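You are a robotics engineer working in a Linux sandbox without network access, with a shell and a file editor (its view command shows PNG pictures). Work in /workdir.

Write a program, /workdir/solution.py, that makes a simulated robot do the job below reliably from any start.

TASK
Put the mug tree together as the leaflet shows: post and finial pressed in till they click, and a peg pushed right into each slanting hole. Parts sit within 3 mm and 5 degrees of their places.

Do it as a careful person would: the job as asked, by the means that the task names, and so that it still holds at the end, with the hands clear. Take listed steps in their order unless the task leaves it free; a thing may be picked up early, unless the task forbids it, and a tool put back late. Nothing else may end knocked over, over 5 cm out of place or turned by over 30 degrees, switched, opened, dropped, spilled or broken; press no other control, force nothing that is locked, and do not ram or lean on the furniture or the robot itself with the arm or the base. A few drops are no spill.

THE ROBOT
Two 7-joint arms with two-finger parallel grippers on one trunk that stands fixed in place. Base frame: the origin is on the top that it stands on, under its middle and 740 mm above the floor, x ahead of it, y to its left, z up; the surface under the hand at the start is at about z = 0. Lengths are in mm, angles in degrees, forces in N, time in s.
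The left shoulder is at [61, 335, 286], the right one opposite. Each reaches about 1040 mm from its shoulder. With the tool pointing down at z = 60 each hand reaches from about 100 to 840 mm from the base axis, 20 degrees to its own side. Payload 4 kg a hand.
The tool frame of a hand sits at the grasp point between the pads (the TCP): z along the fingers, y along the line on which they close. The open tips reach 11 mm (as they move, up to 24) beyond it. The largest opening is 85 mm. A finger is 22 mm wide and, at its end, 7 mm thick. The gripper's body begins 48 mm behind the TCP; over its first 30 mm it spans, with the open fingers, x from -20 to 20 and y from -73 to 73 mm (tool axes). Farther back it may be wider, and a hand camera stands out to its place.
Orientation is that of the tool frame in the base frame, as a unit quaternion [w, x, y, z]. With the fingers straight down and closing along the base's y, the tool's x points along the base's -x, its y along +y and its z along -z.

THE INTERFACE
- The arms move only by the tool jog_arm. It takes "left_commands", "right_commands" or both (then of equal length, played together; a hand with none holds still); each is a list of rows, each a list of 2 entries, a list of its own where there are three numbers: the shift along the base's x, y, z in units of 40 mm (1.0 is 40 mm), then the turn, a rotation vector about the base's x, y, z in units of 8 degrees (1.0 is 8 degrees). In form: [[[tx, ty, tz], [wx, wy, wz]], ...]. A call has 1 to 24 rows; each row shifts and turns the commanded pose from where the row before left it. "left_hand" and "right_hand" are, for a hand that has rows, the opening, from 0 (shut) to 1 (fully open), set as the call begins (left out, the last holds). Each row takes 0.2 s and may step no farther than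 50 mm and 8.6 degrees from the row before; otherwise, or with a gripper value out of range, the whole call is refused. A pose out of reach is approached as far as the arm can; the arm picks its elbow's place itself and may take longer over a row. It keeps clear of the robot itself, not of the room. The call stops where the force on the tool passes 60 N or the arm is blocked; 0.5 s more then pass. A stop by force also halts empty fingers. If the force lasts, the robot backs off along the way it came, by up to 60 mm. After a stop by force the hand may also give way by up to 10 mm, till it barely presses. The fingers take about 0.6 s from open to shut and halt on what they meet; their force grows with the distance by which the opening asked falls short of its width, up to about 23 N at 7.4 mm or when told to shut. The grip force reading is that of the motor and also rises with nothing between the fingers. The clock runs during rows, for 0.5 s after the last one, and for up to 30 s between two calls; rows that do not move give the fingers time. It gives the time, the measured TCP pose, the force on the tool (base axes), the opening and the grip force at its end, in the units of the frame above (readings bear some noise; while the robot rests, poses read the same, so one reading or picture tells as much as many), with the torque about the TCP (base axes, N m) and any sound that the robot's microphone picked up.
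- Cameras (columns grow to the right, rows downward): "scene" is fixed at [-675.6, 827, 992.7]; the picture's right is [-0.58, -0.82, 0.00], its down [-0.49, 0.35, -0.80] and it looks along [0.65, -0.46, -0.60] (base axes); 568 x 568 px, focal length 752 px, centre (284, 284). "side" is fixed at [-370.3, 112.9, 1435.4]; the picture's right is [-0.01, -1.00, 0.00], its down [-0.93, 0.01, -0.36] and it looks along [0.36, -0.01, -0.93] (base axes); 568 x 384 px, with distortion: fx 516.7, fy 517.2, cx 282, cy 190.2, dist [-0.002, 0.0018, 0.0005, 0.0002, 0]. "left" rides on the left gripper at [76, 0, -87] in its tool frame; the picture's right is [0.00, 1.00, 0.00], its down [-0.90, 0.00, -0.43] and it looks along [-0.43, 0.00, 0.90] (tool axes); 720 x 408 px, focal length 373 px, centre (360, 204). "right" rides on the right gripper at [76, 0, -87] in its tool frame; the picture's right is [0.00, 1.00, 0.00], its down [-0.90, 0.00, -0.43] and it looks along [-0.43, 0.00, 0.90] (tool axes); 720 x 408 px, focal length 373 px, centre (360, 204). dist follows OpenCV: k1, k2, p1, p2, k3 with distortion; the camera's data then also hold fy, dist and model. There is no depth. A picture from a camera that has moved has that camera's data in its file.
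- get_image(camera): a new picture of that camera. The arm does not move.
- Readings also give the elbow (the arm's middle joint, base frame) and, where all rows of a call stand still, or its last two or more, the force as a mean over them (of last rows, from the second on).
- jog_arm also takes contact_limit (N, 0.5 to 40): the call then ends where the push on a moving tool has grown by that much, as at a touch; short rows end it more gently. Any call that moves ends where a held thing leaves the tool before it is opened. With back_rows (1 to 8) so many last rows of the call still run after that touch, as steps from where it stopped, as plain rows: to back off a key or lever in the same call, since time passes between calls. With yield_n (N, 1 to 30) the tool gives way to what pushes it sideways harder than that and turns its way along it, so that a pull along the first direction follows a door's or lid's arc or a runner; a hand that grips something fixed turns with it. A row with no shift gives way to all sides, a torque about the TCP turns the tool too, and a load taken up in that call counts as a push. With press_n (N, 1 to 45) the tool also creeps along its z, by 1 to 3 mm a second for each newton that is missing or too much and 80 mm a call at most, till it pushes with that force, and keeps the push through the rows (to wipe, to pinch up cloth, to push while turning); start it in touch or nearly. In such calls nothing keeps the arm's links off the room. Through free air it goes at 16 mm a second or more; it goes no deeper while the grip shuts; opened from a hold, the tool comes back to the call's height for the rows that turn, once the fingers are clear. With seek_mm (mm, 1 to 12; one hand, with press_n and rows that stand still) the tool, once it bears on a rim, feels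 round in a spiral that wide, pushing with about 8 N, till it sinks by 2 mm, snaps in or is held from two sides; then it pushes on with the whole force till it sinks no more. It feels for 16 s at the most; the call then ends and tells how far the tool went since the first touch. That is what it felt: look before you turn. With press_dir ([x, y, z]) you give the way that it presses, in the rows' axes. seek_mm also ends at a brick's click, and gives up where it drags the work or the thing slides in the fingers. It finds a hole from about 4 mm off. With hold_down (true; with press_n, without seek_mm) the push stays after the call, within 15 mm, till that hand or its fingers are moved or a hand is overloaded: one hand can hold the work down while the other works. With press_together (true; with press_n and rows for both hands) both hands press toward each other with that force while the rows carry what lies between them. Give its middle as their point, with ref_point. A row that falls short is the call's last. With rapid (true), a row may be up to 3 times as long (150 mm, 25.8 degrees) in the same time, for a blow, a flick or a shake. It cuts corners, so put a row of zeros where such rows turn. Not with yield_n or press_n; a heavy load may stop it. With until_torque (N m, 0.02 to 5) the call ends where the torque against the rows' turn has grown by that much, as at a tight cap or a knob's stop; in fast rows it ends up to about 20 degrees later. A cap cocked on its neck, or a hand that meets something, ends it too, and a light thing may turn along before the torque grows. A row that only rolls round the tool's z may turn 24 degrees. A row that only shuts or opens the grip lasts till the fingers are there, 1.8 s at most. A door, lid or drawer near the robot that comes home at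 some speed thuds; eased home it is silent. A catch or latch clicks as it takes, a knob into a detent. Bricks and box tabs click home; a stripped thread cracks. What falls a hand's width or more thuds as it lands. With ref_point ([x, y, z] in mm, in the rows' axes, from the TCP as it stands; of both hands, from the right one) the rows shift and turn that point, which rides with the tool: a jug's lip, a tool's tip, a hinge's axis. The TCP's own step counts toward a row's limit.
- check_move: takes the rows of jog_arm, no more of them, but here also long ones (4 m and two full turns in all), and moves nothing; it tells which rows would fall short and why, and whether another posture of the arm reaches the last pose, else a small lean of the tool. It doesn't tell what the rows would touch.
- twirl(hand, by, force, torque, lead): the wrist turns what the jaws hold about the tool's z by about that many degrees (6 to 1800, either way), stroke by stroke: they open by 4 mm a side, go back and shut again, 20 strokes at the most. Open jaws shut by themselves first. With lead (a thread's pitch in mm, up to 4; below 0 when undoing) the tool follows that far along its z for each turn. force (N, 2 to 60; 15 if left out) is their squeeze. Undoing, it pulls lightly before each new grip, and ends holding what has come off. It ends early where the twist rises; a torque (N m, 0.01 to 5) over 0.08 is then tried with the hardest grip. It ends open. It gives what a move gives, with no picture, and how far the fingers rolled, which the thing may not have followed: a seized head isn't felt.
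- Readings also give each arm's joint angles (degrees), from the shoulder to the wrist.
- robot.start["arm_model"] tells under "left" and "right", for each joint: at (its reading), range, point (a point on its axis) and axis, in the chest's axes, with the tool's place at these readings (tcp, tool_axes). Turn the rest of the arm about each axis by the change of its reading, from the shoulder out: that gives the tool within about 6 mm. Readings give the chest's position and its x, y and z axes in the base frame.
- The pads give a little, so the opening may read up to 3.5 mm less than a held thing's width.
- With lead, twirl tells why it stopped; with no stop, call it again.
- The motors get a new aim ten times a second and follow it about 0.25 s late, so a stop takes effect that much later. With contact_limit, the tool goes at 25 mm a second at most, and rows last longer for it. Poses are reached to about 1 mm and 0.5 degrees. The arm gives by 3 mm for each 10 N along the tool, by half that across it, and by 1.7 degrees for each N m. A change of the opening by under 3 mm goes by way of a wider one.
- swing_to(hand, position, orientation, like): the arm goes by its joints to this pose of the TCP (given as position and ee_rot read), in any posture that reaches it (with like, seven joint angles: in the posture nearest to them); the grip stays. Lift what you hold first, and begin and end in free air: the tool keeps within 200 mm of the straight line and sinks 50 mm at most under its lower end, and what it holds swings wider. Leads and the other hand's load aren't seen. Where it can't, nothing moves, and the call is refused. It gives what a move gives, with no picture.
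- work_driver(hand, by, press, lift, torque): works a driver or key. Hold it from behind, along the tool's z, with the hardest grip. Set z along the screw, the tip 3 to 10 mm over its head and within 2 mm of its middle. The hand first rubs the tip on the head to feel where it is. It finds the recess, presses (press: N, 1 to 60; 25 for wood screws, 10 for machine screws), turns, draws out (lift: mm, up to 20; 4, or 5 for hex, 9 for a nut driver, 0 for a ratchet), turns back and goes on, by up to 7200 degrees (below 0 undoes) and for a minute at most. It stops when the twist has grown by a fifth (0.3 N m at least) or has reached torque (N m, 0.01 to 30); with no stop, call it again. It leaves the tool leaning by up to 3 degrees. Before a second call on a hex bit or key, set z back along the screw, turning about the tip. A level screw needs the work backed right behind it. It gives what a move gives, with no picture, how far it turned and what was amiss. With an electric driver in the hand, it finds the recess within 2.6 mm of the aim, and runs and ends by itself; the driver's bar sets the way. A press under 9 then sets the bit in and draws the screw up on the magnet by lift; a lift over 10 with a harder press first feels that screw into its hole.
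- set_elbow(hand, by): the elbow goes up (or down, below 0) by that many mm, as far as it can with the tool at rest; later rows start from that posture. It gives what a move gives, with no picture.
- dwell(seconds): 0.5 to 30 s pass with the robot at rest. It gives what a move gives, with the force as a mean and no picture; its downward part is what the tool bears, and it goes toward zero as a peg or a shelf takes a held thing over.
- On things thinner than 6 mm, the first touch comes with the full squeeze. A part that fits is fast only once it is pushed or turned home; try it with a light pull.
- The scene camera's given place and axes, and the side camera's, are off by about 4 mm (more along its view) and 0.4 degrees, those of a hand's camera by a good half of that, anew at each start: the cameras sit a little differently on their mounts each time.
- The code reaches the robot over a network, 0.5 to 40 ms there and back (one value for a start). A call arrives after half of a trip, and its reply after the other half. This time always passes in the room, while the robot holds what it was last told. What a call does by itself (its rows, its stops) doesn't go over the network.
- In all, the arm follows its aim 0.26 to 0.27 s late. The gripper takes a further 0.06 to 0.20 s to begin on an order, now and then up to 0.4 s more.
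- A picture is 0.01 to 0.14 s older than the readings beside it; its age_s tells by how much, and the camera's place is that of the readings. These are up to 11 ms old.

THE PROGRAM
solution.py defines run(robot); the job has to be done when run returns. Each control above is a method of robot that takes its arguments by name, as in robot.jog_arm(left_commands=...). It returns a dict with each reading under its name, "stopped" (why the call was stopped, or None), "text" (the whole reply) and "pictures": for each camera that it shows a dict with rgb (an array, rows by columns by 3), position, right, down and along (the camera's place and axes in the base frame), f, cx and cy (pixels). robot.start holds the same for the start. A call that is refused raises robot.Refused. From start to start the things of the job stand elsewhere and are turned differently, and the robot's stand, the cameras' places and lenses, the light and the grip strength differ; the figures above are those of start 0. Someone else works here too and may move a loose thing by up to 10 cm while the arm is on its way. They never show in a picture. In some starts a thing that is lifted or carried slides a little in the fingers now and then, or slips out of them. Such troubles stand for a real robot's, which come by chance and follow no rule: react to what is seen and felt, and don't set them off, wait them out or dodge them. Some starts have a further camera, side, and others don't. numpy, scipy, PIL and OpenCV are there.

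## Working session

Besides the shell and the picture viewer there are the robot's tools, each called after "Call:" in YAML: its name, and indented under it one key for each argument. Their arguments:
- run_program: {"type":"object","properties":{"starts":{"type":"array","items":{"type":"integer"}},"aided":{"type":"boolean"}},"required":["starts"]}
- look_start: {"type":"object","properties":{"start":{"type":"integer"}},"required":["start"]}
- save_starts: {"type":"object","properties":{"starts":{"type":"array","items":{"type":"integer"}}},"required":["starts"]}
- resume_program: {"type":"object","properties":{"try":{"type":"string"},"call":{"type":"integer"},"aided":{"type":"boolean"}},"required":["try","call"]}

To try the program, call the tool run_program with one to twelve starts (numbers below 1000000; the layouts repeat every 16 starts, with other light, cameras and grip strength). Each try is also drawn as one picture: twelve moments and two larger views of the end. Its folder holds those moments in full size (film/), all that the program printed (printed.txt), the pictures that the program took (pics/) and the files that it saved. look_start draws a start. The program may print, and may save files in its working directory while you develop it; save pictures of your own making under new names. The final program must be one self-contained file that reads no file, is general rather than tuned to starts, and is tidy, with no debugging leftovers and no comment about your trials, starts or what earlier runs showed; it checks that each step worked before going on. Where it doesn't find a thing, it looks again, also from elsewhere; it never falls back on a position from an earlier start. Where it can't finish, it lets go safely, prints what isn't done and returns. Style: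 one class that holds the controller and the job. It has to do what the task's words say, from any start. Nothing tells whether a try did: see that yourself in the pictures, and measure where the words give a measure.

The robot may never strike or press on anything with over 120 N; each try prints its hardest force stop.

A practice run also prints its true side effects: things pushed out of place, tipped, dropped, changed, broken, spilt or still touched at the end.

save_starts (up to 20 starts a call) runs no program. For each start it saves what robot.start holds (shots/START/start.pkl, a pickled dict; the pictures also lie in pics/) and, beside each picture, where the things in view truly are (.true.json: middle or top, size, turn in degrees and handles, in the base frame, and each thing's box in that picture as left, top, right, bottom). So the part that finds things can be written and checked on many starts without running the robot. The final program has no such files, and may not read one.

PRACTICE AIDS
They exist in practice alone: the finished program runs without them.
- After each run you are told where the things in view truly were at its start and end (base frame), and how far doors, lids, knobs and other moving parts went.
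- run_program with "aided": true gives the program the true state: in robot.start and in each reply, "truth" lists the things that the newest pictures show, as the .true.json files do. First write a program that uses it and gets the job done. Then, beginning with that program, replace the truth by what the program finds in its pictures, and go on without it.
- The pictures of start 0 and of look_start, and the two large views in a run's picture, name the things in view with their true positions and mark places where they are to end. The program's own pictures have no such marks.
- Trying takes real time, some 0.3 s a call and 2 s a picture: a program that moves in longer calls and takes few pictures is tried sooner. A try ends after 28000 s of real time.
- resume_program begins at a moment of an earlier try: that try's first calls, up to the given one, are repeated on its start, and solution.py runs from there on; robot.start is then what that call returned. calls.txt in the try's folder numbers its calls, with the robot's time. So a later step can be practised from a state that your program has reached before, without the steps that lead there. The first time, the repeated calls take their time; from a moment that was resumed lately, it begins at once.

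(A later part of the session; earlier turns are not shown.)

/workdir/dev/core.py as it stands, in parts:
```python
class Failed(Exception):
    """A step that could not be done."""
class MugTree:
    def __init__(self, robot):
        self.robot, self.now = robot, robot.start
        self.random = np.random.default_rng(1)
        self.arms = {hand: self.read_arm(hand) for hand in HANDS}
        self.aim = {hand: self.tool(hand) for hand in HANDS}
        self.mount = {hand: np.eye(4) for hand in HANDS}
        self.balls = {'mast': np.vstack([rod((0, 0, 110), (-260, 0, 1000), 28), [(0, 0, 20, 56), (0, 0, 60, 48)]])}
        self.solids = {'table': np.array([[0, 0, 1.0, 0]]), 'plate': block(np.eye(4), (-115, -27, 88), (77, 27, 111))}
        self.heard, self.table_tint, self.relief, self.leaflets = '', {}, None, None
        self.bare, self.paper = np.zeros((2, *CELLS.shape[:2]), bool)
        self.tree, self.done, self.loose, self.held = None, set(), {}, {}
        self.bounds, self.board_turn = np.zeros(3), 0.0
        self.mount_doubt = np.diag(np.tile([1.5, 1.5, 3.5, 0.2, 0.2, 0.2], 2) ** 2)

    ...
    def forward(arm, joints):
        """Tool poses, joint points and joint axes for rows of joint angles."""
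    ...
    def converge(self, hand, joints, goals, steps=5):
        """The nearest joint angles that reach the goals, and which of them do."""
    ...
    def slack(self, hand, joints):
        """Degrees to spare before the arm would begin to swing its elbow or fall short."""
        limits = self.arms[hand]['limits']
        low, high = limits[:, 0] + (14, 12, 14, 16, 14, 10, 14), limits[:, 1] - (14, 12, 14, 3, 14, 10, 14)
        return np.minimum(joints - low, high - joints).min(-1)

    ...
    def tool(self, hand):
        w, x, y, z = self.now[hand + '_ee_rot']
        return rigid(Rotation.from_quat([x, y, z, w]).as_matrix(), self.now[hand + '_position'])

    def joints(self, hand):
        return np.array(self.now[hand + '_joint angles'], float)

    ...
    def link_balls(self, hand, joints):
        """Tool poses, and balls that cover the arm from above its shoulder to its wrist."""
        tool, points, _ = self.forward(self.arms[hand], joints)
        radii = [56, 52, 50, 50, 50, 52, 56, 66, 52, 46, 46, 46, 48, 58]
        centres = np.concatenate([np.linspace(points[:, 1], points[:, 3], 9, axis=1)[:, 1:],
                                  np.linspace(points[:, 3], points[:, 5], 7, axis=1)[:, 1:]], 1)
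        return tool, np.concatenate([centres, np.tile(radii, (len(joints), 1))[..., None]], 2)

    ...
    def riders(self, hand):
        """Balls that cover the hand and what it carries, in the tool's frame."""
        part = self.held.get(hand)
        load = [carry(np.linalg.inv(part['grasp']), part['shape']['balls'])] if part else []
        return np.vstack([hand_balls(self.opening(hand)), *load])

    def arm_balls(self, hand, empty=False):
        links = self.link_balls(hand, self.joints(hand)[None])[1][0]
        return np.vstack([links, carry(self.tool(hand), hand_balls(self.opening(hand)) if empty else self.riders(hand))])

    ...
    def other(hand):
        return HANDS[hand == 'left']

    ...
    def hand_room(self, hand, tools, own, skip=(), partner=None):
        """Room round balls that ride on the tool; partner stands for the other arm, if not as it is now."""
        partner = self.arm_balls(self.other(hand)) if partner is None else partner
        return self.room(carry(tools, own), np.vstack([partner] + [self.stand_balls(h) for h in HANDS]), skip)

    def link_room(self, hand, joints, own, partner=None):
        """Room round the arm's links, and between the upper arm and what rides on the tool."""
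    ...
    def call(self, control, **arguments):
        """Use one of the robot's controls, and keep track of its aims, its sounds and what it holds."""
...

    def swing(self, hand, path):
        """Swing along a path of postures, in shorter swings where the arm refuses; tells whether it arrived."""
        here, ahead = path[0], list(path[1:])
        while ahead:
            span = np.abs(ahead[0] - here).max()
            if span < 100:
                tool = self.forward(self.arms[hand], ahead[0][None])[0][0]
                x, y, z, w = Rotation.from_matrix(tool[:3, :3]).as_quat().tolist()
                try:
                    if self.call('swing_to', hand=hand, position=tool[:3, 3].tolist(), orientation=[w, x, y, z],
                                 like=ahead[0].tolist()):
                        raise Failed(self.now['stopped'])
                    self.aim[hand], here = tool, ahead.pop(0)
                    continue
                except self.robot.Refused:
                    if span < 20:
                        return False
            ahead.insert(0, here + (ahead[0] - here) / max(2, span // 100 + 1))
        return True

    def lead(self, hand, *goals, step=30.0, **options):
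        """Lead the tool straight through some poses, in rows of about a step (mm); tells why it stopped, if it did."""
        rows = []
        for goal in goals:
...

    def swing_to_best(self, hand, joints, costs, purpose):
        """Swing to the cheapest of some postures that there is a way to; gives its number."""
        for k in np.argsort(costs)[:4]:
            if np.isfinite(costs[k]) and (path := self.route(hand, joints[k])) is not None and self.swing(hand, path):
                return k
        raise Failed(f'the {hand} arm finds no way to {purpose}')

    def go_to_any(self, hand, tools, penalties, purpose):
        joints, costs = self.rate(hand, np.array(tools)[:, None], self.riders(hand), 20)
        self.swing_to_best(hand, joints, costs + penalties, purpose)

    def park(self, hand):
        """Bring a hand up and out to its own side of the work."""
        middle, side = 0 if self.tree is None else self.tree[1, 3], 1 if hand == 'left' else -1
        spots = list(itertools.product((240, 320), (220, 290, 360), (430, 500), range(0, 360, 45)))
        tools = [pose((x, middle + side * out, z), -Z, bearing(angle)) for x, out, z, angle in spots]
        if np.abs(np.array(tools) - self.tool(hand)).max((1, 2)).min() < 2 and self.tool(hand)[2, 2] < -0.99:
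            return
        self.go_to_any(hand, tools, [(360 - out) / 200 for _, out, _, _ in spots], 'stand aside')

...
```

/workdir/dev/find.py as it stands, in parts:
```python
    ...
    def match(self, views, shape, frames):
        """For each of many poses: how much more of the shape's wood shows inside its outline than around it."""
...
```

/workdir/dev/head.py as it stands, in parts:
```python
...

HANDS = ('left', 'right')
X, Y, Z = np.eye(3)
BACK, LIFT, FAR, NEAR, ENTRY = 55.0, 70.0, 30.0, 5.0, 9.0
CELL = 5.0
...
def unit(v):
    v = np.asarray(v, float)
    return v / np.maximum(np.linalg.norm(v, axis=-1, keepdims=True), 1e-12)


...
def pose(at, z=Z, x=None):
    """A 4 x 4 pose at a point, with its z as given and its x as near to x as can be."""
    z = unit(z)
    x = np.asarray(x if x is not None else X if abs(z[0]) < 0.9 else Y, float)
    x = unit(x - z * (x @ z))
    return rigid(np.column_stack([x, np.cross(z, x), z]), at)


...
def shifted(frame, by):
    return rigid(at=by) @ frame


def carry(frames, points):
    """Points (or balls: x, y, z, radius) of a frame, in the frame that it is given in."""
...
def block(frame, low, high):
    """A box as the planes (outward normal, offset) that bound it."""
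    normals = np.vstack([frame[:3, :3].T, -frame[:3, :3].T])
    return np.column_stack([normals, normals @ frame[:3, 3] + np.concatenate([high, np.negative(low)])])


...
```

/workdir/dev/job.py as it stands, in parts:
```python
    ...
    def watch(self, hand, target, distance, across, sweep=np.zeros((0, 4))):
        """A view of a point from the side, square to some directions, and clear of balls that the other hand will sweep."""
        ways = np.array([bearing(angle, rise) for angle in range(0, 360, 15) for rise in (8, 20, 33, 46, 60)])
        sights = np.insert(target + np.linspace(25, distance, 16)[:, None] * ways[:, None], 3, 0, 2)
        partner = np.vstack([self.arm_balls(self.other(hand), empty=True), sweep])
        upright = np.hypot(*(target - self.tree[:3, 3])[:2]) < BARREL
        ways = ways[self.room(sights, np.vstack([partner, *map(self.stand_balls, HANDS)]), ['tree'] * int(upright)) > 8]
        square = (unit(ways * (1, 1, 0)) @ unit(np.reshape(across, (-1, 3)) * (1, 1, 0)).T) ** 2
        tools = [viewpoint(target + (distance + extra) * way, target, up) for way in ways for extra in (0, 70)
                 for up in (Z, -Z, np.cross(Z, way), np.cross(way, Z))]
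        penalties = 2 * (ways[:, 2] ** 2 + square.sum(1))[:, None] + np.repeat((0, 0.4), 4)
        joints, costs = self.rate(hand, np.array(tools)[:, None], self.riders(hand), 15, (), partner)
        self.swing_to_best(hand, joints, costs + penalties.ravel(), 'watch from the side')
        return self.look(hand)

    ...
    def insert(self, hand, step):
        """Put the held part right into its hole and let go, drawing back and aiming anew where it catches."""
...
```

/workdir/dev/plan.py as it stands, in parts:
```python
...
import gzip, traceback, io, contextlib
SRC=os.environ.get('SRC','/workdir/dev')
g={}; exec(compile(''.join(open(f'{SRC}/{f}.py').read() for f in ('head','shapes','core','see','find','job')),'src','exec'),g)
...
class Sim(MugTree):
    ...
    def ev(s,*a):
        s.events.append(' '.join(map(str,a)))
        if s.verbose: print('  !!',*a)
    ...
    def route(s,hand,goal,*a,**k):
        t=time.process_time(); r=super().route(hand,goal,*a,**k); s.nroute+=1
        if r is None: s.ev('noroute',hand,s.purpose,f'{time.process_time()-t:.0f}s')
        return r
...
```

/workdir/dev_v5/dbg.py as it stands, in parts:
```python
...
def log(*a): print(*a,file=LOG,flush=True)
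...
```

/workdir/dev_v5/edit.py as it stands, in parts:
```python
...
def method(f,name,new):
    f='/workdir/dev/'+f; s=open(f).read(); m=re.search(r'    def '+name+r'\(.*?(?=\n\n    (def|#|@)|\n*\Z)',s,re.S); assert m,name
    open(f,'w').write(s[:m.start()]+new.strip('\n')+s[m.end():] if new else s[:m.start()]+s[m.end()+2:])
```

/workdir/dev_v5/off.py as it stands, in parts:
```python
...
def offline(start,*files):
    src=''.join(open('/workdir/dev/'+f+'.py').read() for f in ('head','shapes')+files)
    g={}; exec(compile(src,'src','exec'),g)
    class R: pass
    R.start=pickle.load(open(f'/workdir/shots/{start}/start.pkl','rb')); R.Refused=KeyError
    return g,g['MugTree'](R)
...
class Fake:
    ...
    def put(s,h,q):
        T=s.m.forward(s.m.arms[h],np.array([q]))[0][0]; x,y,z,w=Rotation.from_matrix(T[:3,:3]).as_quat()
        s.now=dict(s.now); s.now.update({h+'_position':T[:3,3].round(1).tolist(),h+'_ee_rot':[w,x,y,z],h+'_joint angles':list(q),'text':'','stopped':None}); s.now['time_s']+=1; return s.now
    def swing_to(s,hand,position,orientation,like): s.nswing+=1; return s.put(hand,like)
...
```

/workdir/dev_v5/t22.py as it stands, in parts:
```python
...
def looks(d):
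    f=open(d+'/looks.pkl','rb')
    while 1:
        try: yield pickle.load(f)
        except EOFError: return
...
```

```bash
cd /workdir && for n in 12 13; do r=runs/034_start$n; cp $r/$(ls $r | grep '^ck' | sort -V | head -1) cks/$n.gz; done; cat > /tmp/e1.py <<'EOF'
import sys; sys.path.insert(0,'/workdir/dev'); from edit import *
method('core.py','route','''
    def route(self, hand, goal, effort):
        """Postures that lead to the goal by straight lines in joint space, well clear of everything."""
        own, partner = self.riders(hand), self.arm_balls(self.other(hand))
        count, spread, margin, tries = ((0, 0, 25, 20), (120, 20, 22, 80), (400, 35, 14, 250))[effort]

        def measure(joints):
            tools, links = self.link_balls(hand, joints)
            balls = np.concatenate([carry(tools, own), links[:, 3:]], 1)
            room = np.minimum(self.hand_room(hand, tools, own, (), partner), self.link_room(hand, joints, own, partner))
            return room, (balls[..., 2] - balls[..., 3]).min(1)

        def free(joints):
            room, height = measure(joints)
            away = cdist(joints, ends, 'chebyshev')
            need = np.minimum(margin, (end_room - 2 + 0.3 * away).min(1))
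            floor = np.minimum(280 if self.relief is None else 185, (end_height - 15 + 0.7 * away).min(1))
            return (room > need) & (height > floor)

        ends = np.array([self.joints(hand), goal])
        end_room, end_height = measure(ends)
        exits = [shifted(tool, far * unit(way)) for tool in self.forward(self.arms[hand], ends)[0] for far in (90, 220)
                 for way in (Z, -tool[:3, 2], Z - tool[:3, 2], Z + Y * OUTWARD[hand], Y * OUTWARD[hand])]
        exits = self.converge(hand, np.repeat(ends, 10, 0), np.array(exits))[0]
        first, last = (self.random.choice(np.vstack([end, more]), count) for end, more in zip(ends, np.split(exits, 2)))
        between = first + self.random.uniform(-0.3, 1.3, (count, 1)).clip(0, 1) * (last - first)
        between += self.random.normal(0, spread, (count, 7)) * self.random.uniform(0.1, 1, (count, 1))
        nodes = np.vstack([exits, self.trail[hand], between])
        nodes = nodes[self.slack(hand, nodes) > -2]
        nodes = np.vstack([ends, nodes[free(nodes)]])
        weights = nodes * (1, 1.5, 1, 1.5, 0.7, 1, 0.4)
        graph, clear = cdist(weights, weights) ** 1.2 + 120, set()
        blocked = np.zeros(len(nodes))
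        for _ in range(tries):
            length, before = shortest_path(graph * (1 + 0.05 * (blocked + blocked[:, None])), 'D', indices=1, return_predecessors=True)
            if np.isinf(length[0]):
                break
            path = [0]
            while path[-1] != 1:
                path.append(before[path[-1]])
            for a, b in zip(path, path[1:]):
                if (a, b) not in clear:
                    line = np.linspace(nodes[a], nodes[b], int(np.abs(nodes[a] - nodes[b]).max() / 2) + 3)
                    if not (free(line[1::4]).all() and free(line).all()):
                        graph[a, b] = graph[b, a] = np.inf
                        blocked[[a, b]] += 1
                        break
                    clear.add((a, b))
            else:
                return nodes[path]
        return None
''')
method('core.py','swing','''
    def swing(self, hand, path):
        """Swing along a path of postures, in shorter swings where the arm refuses; tells whether it kept to the path."""
        here, ahead, self.trail[hand] = path[0], list(path[1:]), path
        while ahead:
            span = np.abs(ahead[0] - here).max()
            if span < 100:
                (tool,), (points,), _ = self.forward(self.arms[hand], ahead[0][None])
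                x, y, z, w = Rotation.from_matrix(tool[:3, :3]).as_quat().tolist()
                try:
                    if self.call('swing_to', hand=hand, position=tool[:3, 3].tolist(), orientation=[w, x, y, z],
                                 like=ahead[0].tolist()):
                        raise Failed(self.now['stopped'])
                    self.aim[hand], here = tool, ahead.pop(0)
                    if np.linalg.norm(points[3] - self.now[hand + '_elbow']) > 30:
                        return False
                    continue
                except self.robot.Refused:
                    if span < 20:
                        return False
            ahead.insert(0, here + (ahead[0] - here) / max(2, span // 100 + 1))
        return True
''')
method('core.py','swing_to_best','''
    def swing_to_best(self, hand, joints, costs, purpose):
        """Swing to the cheapest of some postures, favouring those that there is an easy way to; gives its number."""
        order = [k for k in np.argsort(costs) if np.isfinite(costs[k])]
        for _, effort, k in sorted((costs[k] + 0.6 * effort, effort, k) for effort, count in enumerate((24, 8, 3))
                                   for k in order[:count]):
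            if (path := self.route(hand, joints[k], effort)) is not None and self.swing(hand, path):
                return k
        raise Failed(f'the {hand} arm finds no way to {purpose}')
''')
sub('core.py',"        self.mount = {hand: np.eye(4) for hand in HANDS}\n","        self.trail = {hand: self.joints(hand) for hand in HANDS}\n        self.mount = {hand: np.eye(4) for hand in HANDS}\n")
sub('core.py',"""'plate': block(np.eye(4), (-115, -27, 88), (77, 27, 111))}""","""'plate': block(np.eye(4), (-115, -27, 88), (77, 27, 111)),
                       'behind the mast': block(pose(110 * Z, (-260, 0, 890)), (-2000, -20, -500), (0, 20, 2000))}""")
sub('core.py',"middle, side = 0 if self.tree is None else self.tree[1, 3], 1 if hand == 'left' else -1","middle, side = 0 if self.tree is None else self.tree[1, 3], OUTWARD[hand]")
sub('head.py',"HANDS = ('left', 'right')\n","HANDS = ('left', 'right')\nOUTWARD = dict(left=1, right=-1)\n")
sub('job.py',"for way in ways for extra in (0, 70)","for way in ways for extra in (0, 70, 160)")
sub('job.py',"np.repeat((0, 0.4), 4)","np.repeat((0, 0.4, 1.0), 4)")
sub('off.py',"h+'_joint angles':list(q),","h+'_joint angles':list(q),h+'_elbow':s.m.forward(s.m.arms[h],np.array([q]))[1][0,3],")
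sub('plan.py',"""        if r is None: s.ev('noroute',hand,s.purpose,f'{time.process_time()-t:.0f}s')""","""        s.rt=getattr(s,'rt',Counter()); s.rt[a[0],r is not None]+=1; s.rtime=getattr(s,'rtime',0)+time.process_time()-t
        if r is None and a[0]==2: s.ev('noroute',hand,s.purpose,f'{time.process_time()-t:.0f}s')""")
sub('plan.py',"""watch {s.worst.get('watch from')}\"""","""route {s.rtime:.0f}s {[(s.rt[e,True],s.rt[e,False]) for e in range(3)]} watch {s.worst.get('watch from')} {s.wcost:.1f}\"""")
sub('plan.py',"""        try: return super().swing_to_best(h,j,c,p,*a,**k)
""","""        try:
            r=super().swing_to_best(h,j,c,p,*a,**k)
            if key=='watch from' and s.held: s.wcost=max(getattr(s,'wcost',0),c[r])
            return r
""")
EOF
python3 /tmp/e1.py; python3 - <<'EOF'
import sys; sys.path.insert(0,'/workdir/dev')
from off import *
from t22 import looks
g,s=offline(3,'core','see','find','job')
for run in ('034_start3','034_start9','034_start14'):
    g,s=offline(int(run.split('start')[1]),'core','see','find','job')
    e=[np.linalg.norm(s.forward(s.arms[h],np.array([L['now'][h+'_joint angles']]))[1][0,3]-L['now'][h+'_elbow']) for L in looks('/workdir/runs/'+run) for h in ('left','right')]
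    print(np.percentile(e,(0,50,100)))
EOF
cd dev; (python3 plan.py 0 16 2 > /tmp/p0.txt 2>&1 &); timeout 570 python3 plan.py 1 16 2 > /tmp/p1.txt 2>&1; cat /tmp/p0.txt /tmp/p1.txt | cut -c1-250
```

```text
[0.49 1.97 4.78]
[0.6  2.43 5.83]
[0.55 2.7  6.1 ]
   0 L 0 tree [175.  17.] OK   swings 150 turns 1 cpu 84 route 11s [(92, 9), (0, 0), (0, 0)] watch 26 2.9  
   2 L 2 tree [172.  40.] OK   swings 139 turns 1 cpu 84 route 10s [(87, 5), (1, 0), (0, 0)] watch 44 2.8  
   4 L 4 tree [188.   8.] OK   swings 153 turns 1 cpu 87 route 13s [(91, 8), (1, 1), (0, 0)] watch 39 3.6  
   6 L 6 tree [162.  45.] OK   swings 111 turns 0 cpu 75 route 16s [(68, 49), (1, 0), (0, 0)] watch 28 2.3  
   8 L 8 tree [161.  31.] OK   swings 108 turns 0 cpu 61 route 12s [(66, 37), (2, 1), (1, 0)] watch 45 3.3  
  10 L10 tree [254.  19.] OK   swings 107 turns 0 cpu 52 route 9s [(67, 19), (2, 0), (0, 0)] watch 39 2.4  
  12 L12 tree [205.  32.] OK   swings 129 turns 0 cpu 60 route 7s [(77, 15), (2, 0), (0, 0)] watch 43 2.6  
  14 L14 tree [159.  13.] OK   swings 107 turns 1 cpu 50 route 8s [(73, 16), (1, 0), (0, 0)] watch 56 2.9  
   1 L 1 tree [238.  19.] OK   swings 140 turns 0 cpu 81 route 12s [(82, 18), (1, 0), (0, 0)] watch 37 2.6  
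   3 L 3 tree [203.  57.] OK   swings 136 turns 0 cpu 100 route 33s [(77, 62), (2, 0), (0, 0)] watch 52 2.4  
   5 L 5 tree [246.  37.] OK   swings 143 turns 1 cpu 89 route 13s [(83, 17), (1, 0), (0, 0)] watch 38 2.5  
   7 L 7 tree [223.  22.] OK   swings 104 turns 0 cpu 67 route 9s [(68, 11), (1, 0), (0, 0)] watch 71 2.9  
   9 L 9 tree [128.  35.] OK   swings 140 turns 1 cpu 92 route 27s [(80, 37), (3, 5), (1, 0)] watch 27 2.7  
  11 L11 tree [143.  45.] OK   swings 120 turns 1 cpu 80 route 35s [(73, 55), (3, 11), (2, 0)] watch 13 3.0  
```

```bash
cd /workdir; rm -rf /tmp/snapA; cp -r dev /tmp/snapA; cd dev; SRC=/tmp/snapA nohup python3 plan.py 16 200 > /tmp/planA.txt 2>&1 &
cd /workdir; cat > dev/t37.py <<'EOF'
import sys,re,glob,numpy as np
np.set_printoptions(precision=2,suppress=True,linewidth=160)
D=[]
for r in sorted(sum([glob.glob(f'/workdir/runs/{a}_start*') for a in sys.argv[1:]],[])):
    cur=''
    for l in open(r+'/log.txt'):
        if l.startswith('> '): cur=l
        m=re.match(r'  judge (\w+) peg \d (OK |BAD) \[(.*?)\] sag (\S+) aside (\S+) TRUE tilt (\d+) roll (\S+)',l)
        if m: D.append([cur.startswith('> inspect'),*map(float,m[3].split()),float(m[4]),float(m[5]),int(m[6]),float(m[7]),('lower','middle','upper').index(m[1])])
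D=np.array(D); print(len(D))
for ins in (0,1):
    d=D[(D[:,0]==ins)&(D[:,3]<1.5)]; r=abs(d[:,7]); print('inspect' if ins else 'two views',len(d))
    for lo,hi in ((0,2),(2,4),(4,6),(6,8),(8,10),(10,12),(12,15.1)):
        e=d[(r>=lo)&(r<hi)]
        if len(e): 
            tip=np.degrees((85*np.radians(e[:,4])-e[:,1])/79)
            print(f'{lo:3}-{hi:4} n={len(e):3d} sag {e[:,4].mean():.2f}+-{e[:,4].std():.2f} [{e[:,4].min():.2f} {e[:,4].max():.2f}] tip {tip.mean():.2f}+-{tip.std():.2f} [{tip.min():.2f} {tip.max():.2f}] x {e[:,1].mean():.2f} aside*sign {(e[:,5]*np.sign(e[:,7])).mean():.2f}+-{(e[:,5]*np.sign(e[:,7])).std():.2f} |aside| {abs(e[:,5]).mean():.2f} tilt {e[:,6].mean():.2f} short {e[:,3].mean():.2f}')
EOF
python3 dev/t37.py 031 033 034
```

```text
554
two views 186
  0-   2 n=109 sag 3.43+-0.19 [3.09 4.35] tip 3.44+-0.21 [2.93 4.03] x 0.34 aside*sign -0.03+-0.56 |aside| 0.45 tilt 58.05 short 0.50
  2-   4 n= 21 sag 3.46+-0.15 [3.20 3.75] tip 3.44+-0.19 [3.12 3.74] x 0.39 aside*sign 0.16+-0.61 |aside| 0.47 tilt 58.14 short 0.49
  4-   6 n= 13 sag 3.72+-0.41 [3.37 4.80] tip 3.70+-0.41 [3.21 4.73] x 0.42 aside*sign 0.21+-0.52 |aside| 0.45 tilt 58.85 short 0.22
  6-   8 n= 10 sag 3.93+-0.45 [3.56 5.23] tip 4.02+-0.61 [3.59 5.77] x 0.28 aside*sign -0.09+-1.05 |aside| 0.75 tilt 59.00 short 0.34
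  8-  10 n=  8 sag 4.16+-0.44 [3.55 4.87] tip 4.17+-0.38 [3.60 4.88] x 0.41 aside*sign -0.01+-0.89 |aside| 0.66 tilt 59.00 short 0.32
 10-  12 n=  3 sag 4.33+-0.29 [4.04 4.72] tip 4.41+-0.22 [4.20 4.72] x 0.33 aside*sign -0.04+-0.55 |aside| 0.49 tilt 59.00 short 0.23
 12-15.1 n= 22 sag 4.76+-0.24 [4.40 5.24] tip 4.85+-0.25 [4.40 5.29] x 0.38 aside*sign 0.22+-0.84 |aside| 0.66 tilt 59.95 short 0.38
inspect 368
  0-   2 n=232 sag 3.47+-0.15 [3.05 3.99] tip 3.49+-0.18 [2.99 4.03] x 0.34 aside*sign -0.06+-0.65 |aside| 0.53 tilt 58.02 short 0.20
  2-   4 n= 71 sag 3.48+-0.15 [3.15 3.98] tip 3.48+-0.18 [3.02 3.85] x 0.37 aside*sign 0.25+-0.75 |aside| 0.69 tilt 58.07 short 0.19
  4-   6 n= 27 sag 3.59+-0.18 [3.27 3.94] tip 3.53+-0.22 [3.18 4.01] x 0.46 aside*sign 0.44+-0.79 |aside| 0.76 tilt 58.85 short 0.30
  6-   8 n= 11 sag 3.67+-0.15 [3.42 3.94] tip 3.73+-0.19 [3.39 4.02] x 0.30 aside*sign 0.09+-0.62 |aside| 0.60 tilt 59.00 short 0.35
  8-  10 n= 10 sag 3.89+-0.26 [3.65 4.53] tip 3.87+-0.32 [3.45 4.44] x 0.44 aside*sign -0.02+-0.47 |aside| 0.32 tilt 59.00 short 0.37
 10-  12 n=  4 sag 4.16+-0.10 [4.09 4.33] tip 4.11+-0.06 [4.04 4.19] x 0.50 aside*sign 1.53+-0.40 |aside| 1.53 tilt 59.00 short 0.17
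 12-15.1 n= 13 sag 4.69+-0.21 [4.27 4.94] tip 4.68+-0.26 [4.16 5.01] x 0.50 aside*sign 0.50+-1.10 |aside| 1.02 tilt 59.85 short 0.22
```

```bash
cd /workdir && sed -n 455,490p runs/034_start12/log.txt | cut -c1-200; echo; sed -n 475,500p runs/034_start8/log.txt | cut -c1-200
```

```text
    328 jog_a l t=587.1 [25.0, -145.4, 77.9] F [0.5, 0.3, -0.8] o 27.9 q [94, 38, 1, 99, -1, 43, 57]  
    329 jog_a l t=588.5 [25.5, -143.7, 123.8] F [0.2, 0.0, 0.3] o 27.9 q [94, 34, 0, 96, -1, 50, 57]  
  fit88 [331] finial [  25.5 -144.3   75.8] el 85.4 az 39.5 yaw -149.6 share 0.58/84 d [-6.17  0.18  1.98 -0.7  -2.89  0.02] err [ 1.9  0.9 -2.8] 2 -97.0
  fit89 [331] finial [  26.2 -144.1   77.1] el 87.8 az 115.5 yaw -146.2 share 0.55/82 d [-7.78  0.1   3.95 -0.36 -7.89  0.02] err [ 0.9  0.7 -1.4] 2 -97.0
  fit90 [331] finial [  25.2 -144.4   72.3] el 78.7 az 29.8 yaw -151.8 share 0.36/91 d [-8.34 -0.31  1.4  -1.19 -4.41  0.  ] err [ 4.2  1.9 -6.7] 2 -97.0
  fit91 [331] finial [  25.5 -144.7   77.7] el 87.5 az 82.1 yaw -146.6 share 0.56/88 d [-10.38   0.2    5.46  -0.18  -5.2    0.03] err [ 0.6  0.3 -0.8] 2 -97.0
  fit92 [331] finial [  36.8 -136.9   61.9] el 73.5 az -147.5 yaw -150.8 share 0.42/69 d [ -0.45  -0.2    8.88   0.37 -17.41  -0.01] err [  6.2   3.5 -17.6] 2 -97.0
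  fit93 [331] finial [  25.  -144.1   79. ] el 88.8 az -106.5 yaw -150.2 share 0.57/79 d [-10.33  -0.05   8.     0.98  -3.16   0.01] err [-0.2 -0.5  0.5] 2 -97.0
  fit94 [331] finial [  39.5 -136.8   54.9] el 72.2 az -154.9 yaw -152.2 share 0.46/70 d [-1.23  0.29  6.66 -3.32 -9.01  0.02] err [  8.    4.2 -24.8] 2 -97.0
  fit95 [331] finial [  41.8 -134.4   52.4] el 70.2 az -150.9 yaw -148.5 share 0.61/71 d [ 0.89 -0.41 -0.35  0.46 -9.91 -0.02] err [  9.8   5.7 -27.5] 2 -97.0
> offer left finial call 331 t=589.5
  best left put in the finial [0.84 0.86 0.91] 12 12
    332 swing l t=592.8 [158.0, -52.5, 347.4] F [-0.3, -0.4, -0.3] o 27.9 q [69, 2, 5, 100, -16, 66, 82]  
    333 swing l t=594.6 [208.7, 34.1, 349.0] F [0.6, -0.2, -0.6] o 27.9 q [44, -3, -1, 105, -20, 73, 77]  
  best right watch from the side [1.46 1.47 1.65] 121 608
    336 swing r t=600.2 [228.2, -59.8, 299.3] F [0.3, -0.3, 0.3] o 85.1 q [0, 21, -1, 131, -59, 84, 71]  
  fit96 [335, 338] finial [204.9  29.6 276.2] el 87.0 az -100.6 yaw -118.2 share 0.24/157 d [ 0.35  0.2   0.51 -2.02 -1.88 -0.64] err [ -0.4   0.4 -30.3] 20 -63.0
  fit96 [335, 338] tree [205.5  29.8   0. ] el 90.0 az 127.3 yaw 17.5 share 0.57/295 d [ 0.42  0.56  0.04 -0.05 -0.02  0.  ] err [-0.6 -0.1  0. ] 0 -162.0
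  fit97 [335, 338] finial [204.   28.7 271.5] el 88.2 az -29.3 yaw -117.0 share 0.21/154 d [ 0.52 -0.24  0.45 -1.13 -7.49 -0.54] err [ -0.3   0.3 -35.1] 20 -63.0
  fit97 [335, 338] tree [205.5  29.9   0. ] el 89.9 az 107.7 yaw 17.5 share 0.57/293 d [ 0.46  0.62  0.04 -0.05 -0.    0.  ] err [-0.5  0.   0. ] 0 -162.0
  fit98 [335, 338] finial [209.1  24.  257.2] el 86.0 az 149.2 yaw -116.7 share 0.17/157 d [-0.83  0.68 -0.01 -0.56 -1.35  0.15] err [  2.7  -3.2 -49.4] 20 -63.0
  fit98 [335, 338] tree [205.5  29.8   0. ] el 90.0 az 132.1 yaw 17.5 share 0.57/292 d [ 0.42  0.51  0.04 -0.04 -0.02  0.  ] err [-0.5 -0.1  0. ] 0 -162.0
  fit99 [335, 338] finial [202.2  20.3 284.2] el 85.5 az 57.4 yaw -119.7 share 0.12/160 d [ 1.86 -0.45 -1.52  1.59 -2.67  0.35] err [ -1.8  -6.1 -22.3] 20 -63.0
  fit99 [335, 338] tree [205.6  30.    0. ] el 89.9 az 88.9 yaw 17.5 share 0.57/295 d [ 0.53  0.74  0.04 -0.07  0.02  0.  ] err [-0.4  0.2  0. ] 0 -162.0
  fit100 [335, 338] finial [209.4  23.4 257.5] el 85.1 az 160.3 yaw -120.4 share 0.15/157 d [ 2.13  0.52  0.23 -0.44 -2.83  0.1 ] err [  2.5  -3.9 -49.1] 20 -63.0
  fit100 [335, 338] tree [205.5  29.7   0. ] el 90.0 az 154.8 yaw 17.5 share 0.57/293 d [ 0.36  0.48  0.03 -0.03 -0.03  0.  ] err [-0.6 -0.2  0. ] 0 -162.0
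  fit101 [335, 338] finial [204.5  24.3 301.3] el 86.7 az -99.8 yaw -114.7 share 0.22/138 d [  9.3   -0.5    1.44   0.65 -17.67  -0.06] err [-0.7 -5.  -5.2] 20 -63.0
  fit101 [335, 338] tree [205.6  30.1   0. ] el 89.9 az 92.8 yaw 17.5 share 0.57/297 d [ 0.54  0.75  0.03 -0.07  0.02  0.  ] err [-0.4  0.2  0. ] 0 -162.0
  fit102 [335, 338] finial [202.1  27.5 254.2] el 85.1 az 40.2 yaw -116.3 share 0.15/149 d [-0.27  0.59 -2.8   0.08 -1.49  0.34] err [ -1.4   0.8 -52.4] 20 -63.0
  fit102 [335, 338] tree [205.5  29.9   0. ] el 89.9 az 106.1 yaw 17.5 share 0.57/296 d [ 0.46  0.57  0.04 -0.06  0.    0.  ] err [-0.5 -0.   0. ] 0 -162.0
  fit103 [335, 338] finial [198.6  23.1 246.2] el 84.2 az 37.9 yaw -116.5 share 0.08/147 d [-0.66  0.18 -1.13 -0.72  1.82 -0.17] err [ -4.6  -3.5 -60.5] 20 -63.0
  fit103 [335, 338] tree [205.5  29.9   0. ] el 90.0 az 120.1 yaw 17.5 share 0.56/299 d [ 0.41  0.59  0.04 -0.05 -0.01  0.  ] err [-0.6 -0.   0. ] 0 -162.0
FAILED offer the finial is not to be seen in the hand
> draw_out left finial call 338 t=601.2
    339 jog_a l t=604.6 [208.8, 33.8, 348.9] F [0.2, -0.2, 0.3] o 27.9 q [44, -3, -1, 105, -20, 73, 77]  
< carry_out cpu 6.8

  fit89 [337, 342, 348] tree [161.   32.3   0.1] el 90.0 az 28.8 yaw 148.8 share 0.81/789 d [-0.1  -0.13  0.05  0.03 -0.02  0.  ] err [ 0.  -0.7  0.1] 0 -33.0
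  judge lower peg 1 OK  [ 0.2 -0.5  0.7] sag 3.84 aside +0.64 TRUE tilt 58 roll +0.5 tree [(0.3)]
  judge lower peg 2 OK  [0.2 0.2 0.5] sag 3.62 aside -1.30 TRUE tilt 58 roll -3.9 tree [(0.3)]
  judge middle peg 1 OK  [ 0.1 -0.4  0.7] sag 3.48 aside +0.64 TRUE tilt 58 roll -0.1 tree [(0.3)]
  judge middle peg 2 OK  [ 0.4 -0.6  0.3] sag 3.44 aside -0.26 TRUE tilt 58 roll +0.2 tree [(0.3)]
  judge upper peg 1 OK  [ 0.2  0.1 -0.1] sag 3.26 aside -0.29 TRUE tilt 58 roll +1.5 tree [(0.3)]
  judge upper peg 2 OK  [0.1 0.1 0.4] sag 3.45 aside +0.16 TRUE tilt 58 roll +1.0 tree [(0.3)]
< carry_out cpu 23.4
> carry_out finial call 354 t=613.5
> fetch finial call 354 t=613.5
    355 jog_a l left_hand=0.56 t=618.4 [319.8, 392.0, 430.1] F [1.0, 0.2, 0.4] o 48.5 q [-13, -6, 0, 90, 0, 97, 14]  
  best left take the finial [2.16 2.53 2.62] 3 4
    356 swing l t=621.9 [320.2, -134.0, 250.6] F [-0.8, 0.0, 0.0] o 48.5 q [43, 28, 1, 91, -39, 61, -25]  
    357 swing l t=624.7 [106.1, -212.5, 91.9] F [0.7, 0.2, -0.7] o 48.5 q [68, 43, 0, 95, -44, 46, -65]  
  fit90 [359] finial [  82.6 -226.     1. ] el 89.6 az 68.7 yaw 30.0 share 0.91/80 d [ 1.02  1.34 -0.12  0.42 -0.37  0.01] err [0.6 0.2 0.5] 0 -148.0
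    360 jog_a l left_hand=0.56 t=626.6 [106.8, -211.8, 92.6] F [-0.1, -0.1, -0.9] o 48.5 q [68, 43, 0, 95, -44, 46, -66]  
    361 jog_a l contact_limit=8.00 t=629.4 [81.9, -225.0, 45.0] F [-0.1, 0.4, 0.5] o 48.5 q [70, 48, -2, 95, -47, 40, -64]  
    362 jog_a l left_hand=0.00 t=630.5 [82.1, -224.8, 45.0] F [0.8, 0.1, -0.2] o 27.5 q [70, 48, -2, 95, -47, 40, -64]  
    363 jog_a l t=632.1 [82.5, -225.2, 69.8] F [-1.0, -1.2, -0.5] o 27.5 q [71, 46, -1, 95, -45, 42, -66]  
    364 jog_a l t=633.4 [82.4, -224.4, 115.6] F [-0.1, -0.2, 0.2] o 27.5 q [72, 41, 0, 93, -43, 47, -71]  
  fit91 [366] finial [  83.4 -224.9   71. ] el 88.9 az -161.5 yaw 30.8 share 0.90/104 d [-2.24 -0.27 -0.65  0.47  0.04 -0.26] err [ 1.  -0.1  0.5] 0 -148.0
> offer left finial call 366 t=634.4
  best left put in the finial [0.83 0.92 0.99] 11 12
   LOST 367 ['heard: thud', 'stopped (left hand): the held thing left the tool; the commanded pose is now the measured one']
FAILED offer the finial has slipped out of the fingers
< carry_out cpu 1.8
```

```bash
cd /workdir && python3 -c "
import cv2,numpy as np
r='runs/034_start12/'
a=np.hstack([cv2.imread(r+f'fit{n:03d}.jpg') for n in (93,95)]); b=cv2.imread(r+'fit096.jpg'); cv2.imwrite('/tmp/a.png',np.vstack([a,b]))"; sed -n 448,456p runs/034_start12/log.txt | cut -c1-200;  sed -n 520,660p runs/034_start12/log.txt | grep -v "swing\|tree \[\|best" | cut -c1-180 | grep -v judge | tail -75
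```

```text
  best left take the finial [2.23 2.25 2.28] 4 4
    321 swing l t=576.6 [315.1, -25.9, 323.3] F [-0.9, 0.3, 0.9] o 48.4 q [37, 11, -19, 92, 3, 66, 59]  
    322 swing l t=579.8 [25.8, -144.2, 108.1] F [0.2, 0.1, -1.2] o 48.4 q [94, 35, 0, 98, -1, 46, 57]  
  fit87 [324] finial [  25.2 -145.9    9. ] el 89.6 az 41.2 yaw -150.0 share 0.89/73 d [ 0.33 -0.15 -0.36  0.64 -0.46 -0.01] err [-0.7 -0.8  0.5] 0 -97.0
    325 jog_a l left_hand=0.56 t=581.7 [25.6, -145.1, 108.5] F [0.6, 0.0, 0.2] o 48.4 q [94, 35, 0, 97, -1, 48, 57]  
    326 jog_a l contact_limit=8.00 t=584.5 [26.2, -145.7, 52.6] F [-0.1, 0.2, 1.1] o 48.4 q [94, 41, 1, 100, -2, 40, 58]  
    327 jog_a l left_hand=0.00 t=585.6 [26.2, -145.6, 52.4] F [-0.1, -0.3, -0.2] o 27.9 q [94, 41, 1, 100, -2, 39, 58]  
    328 jog_a l t=587.1 [25.0, -145.4, 77.9] F [0.5, 0.3, -0.8] o 27.9 q [94, 38, 1, 99, -1, 43, 57]  
    329 jog_a l t=588.5 [25.5, -143.7, 123.8] F [0.2, 0.0, 0.3] o 27.9 q [94, 34, 0, 96, -1, 50, 57]  
< survey cpu 16.5
> carry_out finial call 373 t=690.6
> offer left finial call 373 t=690.6
  fit107 [376, 379] finial [204.8  28.1 274.8] el 87.2 az 37.9 yaw -117.6 share 0.25/165 d [-1.06  0.2   0.41 -1.62  1.04 -0.49] err [ -0.3   1.8 -30.7] 20 -64.0
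  fit108 [376, 379] finial [202.   20.3 283.5] el 85.0 az 51.7 yaw -119.3 share 0.13/162 d [ 1.13 -0.73 -1.55  1.49 -1.68  0.16] err [ -2.7  -5.1 -22.1] 20 -64.0
  fit109 [376, 379] finial [201.6  16.  269.7] el 79.8 az 68.5 yaw -118.9 share 0.11/165 d [-4.37 -0.43 -2.54  0.59  6.15  0.01] err [ -2.9  -7.1 -36.2] 20 -64.0
  fit110 [376, 379] finial [203.3  27.8 285.5] el 84.1 az -89.6 yaw -116.7 share 0.21/155 d [  5.15  -0.34   1.58   0.31 -12.86  -0.08] err [ -2.6  -1.7 -20.1] 20 -64.0
  fit111 [376, 379] finial [208.3  24.7 259.7] el 87.0 az 107.6 yaw -118.8 share 0.11/154 d [-0.28 -0.03  0.41 -1.21 -2.5  -0.46] err [  1.9  -1.1 -45.9] 20 -64.0
  fit112 [376, 379] finial [203.6  25.1 298.2] el 82.5 az 45.9 yaw -114.4 share 0.26/145 d [-5.18 -1.46 -1.5  -1.4   4.87 -1.24] err [-0.2  0.3 -7.5] 20 -64.0
  fit113 [376, 379] finial [206.3  15.6 252.1] el 81.5 az 84.8 yaw -116.9 share 0.09/158 d [-2.04 -0.28 -2.25  1.46  4.98  0.4 ] err [  0.6  -7.9 -53.7] 20 -64.0
  fit114 [376, 379] finial [201.8  25.1 253.7] el 85.2 az 49.4 yaw -118.4 share 0.13/164 d [-3.47 -0.06 -1.55 -1.64  1.15 -0.62] err [ -2.9  -0.4 -51.9] 20 -64.0
FAILED offer the finial is not to be seen in the hand
> draw_out left finial call 379 t=705.8
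    380 jog_a l t=708.8 [209.3, 33.6, 349.8] F [-0.2, 0.7, -0.4] o 27.9 q [36, -3, -9, 105, -20, 73, 78]  
< carry_out cpu 3.2
> survey call 382 t=715.6
> inspect call 396 t=749.1
< survey cpu 14.2
> carry_out finial call 414 t=792.2
> offer left finial call 414 t=792.2
  fit118 [417, 420] finial [205.3  29.  275.6] el 89.1 az -64.3 yaw -117.9 share 0.27/160 d [-0.34  0.18  0.47 -1.36 -0.33 -0.4 ] err [  0.4   1.7 -29.9] 20 -64.0
  fit119 [417, 420] finial [200.   16.6 284.9] el 78.4 az 56.0 yaw -116.2 share 0.10/168 d [-1.38  0.16  2.38 -1.49  1.38 -0.46] err [ -2.4  -6.5 -21.1] 20 -64.0
  fit120 [417, 420] finial [206.8  28.7 272.3] el 83.4 az -135.6 yaw -117.7 share 0.23/154 d [  7.19   0.46   2.85  -2.28 -12.73  -0.62] err [ -0.2  -0.2 -33.3] 20 -64.0
  fit121 [417, 420] finial [203.2  27.1 284.3] el 85.0 az -98.9 yaw -120.1 share 0.23/154 d [  6.47   0.23  -1.01  -0.26 -11.7    0.  ] err [ -2.1  -1.9 -21.3] 20 -64.0
  fit122 [417, 420] finial [200.2  21.2 259.7] el 80.1 az 60.2 yaw -116.4 share 0.11/162 d [-10.25   0.07   0.16  -1.66   7.04  -0.54] err [ -2.8  -2.3 -46.1] 20 -64.0
  fit123 [417, 420] finial [203.9  25.4 298.5] el 85.6 az 45.7 yaw -116.5 share 0.26/148 d [-2.57 -0.71 -1.29 -1.55  0.79 -0.92] err [ 0.2 -0.3 -7. ] 20 -64.0
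  fit124 [417, 420] finial [203.5  27.9 254.5] el 87.8 az 45.7 yaw -118.8 share 0.18/154 d [-1.61  0.51 -2.25 -2.33 -1.61 -0.58] err [ -0.9   1.5 -51. ] 20 -64.0
  fit125 [417, 420] finial [201.   25.6 238.9] el 84.9 az -98.5 yaw -118.7 share 0.07/134 d [ 2.78  0.22  3.42 -1.46 -1.95 -0.42] err [ -4.3  -3.4 -66.7] 20 -64.0
FAILED offer the finial is not to be seen in the hand
> draw_out left finial call 420 t=807.3
    421 jog_a l t=810.8 [208.7, 33.5, 349.8] F [0.7, 0.5, -0.4] o 27.9 q [36, -3, -9, 105, -20, 74, 78]  
< carry_out cpu 3.9
> survey call 423 t=817.8
> inspect call 437 t=848.8
```

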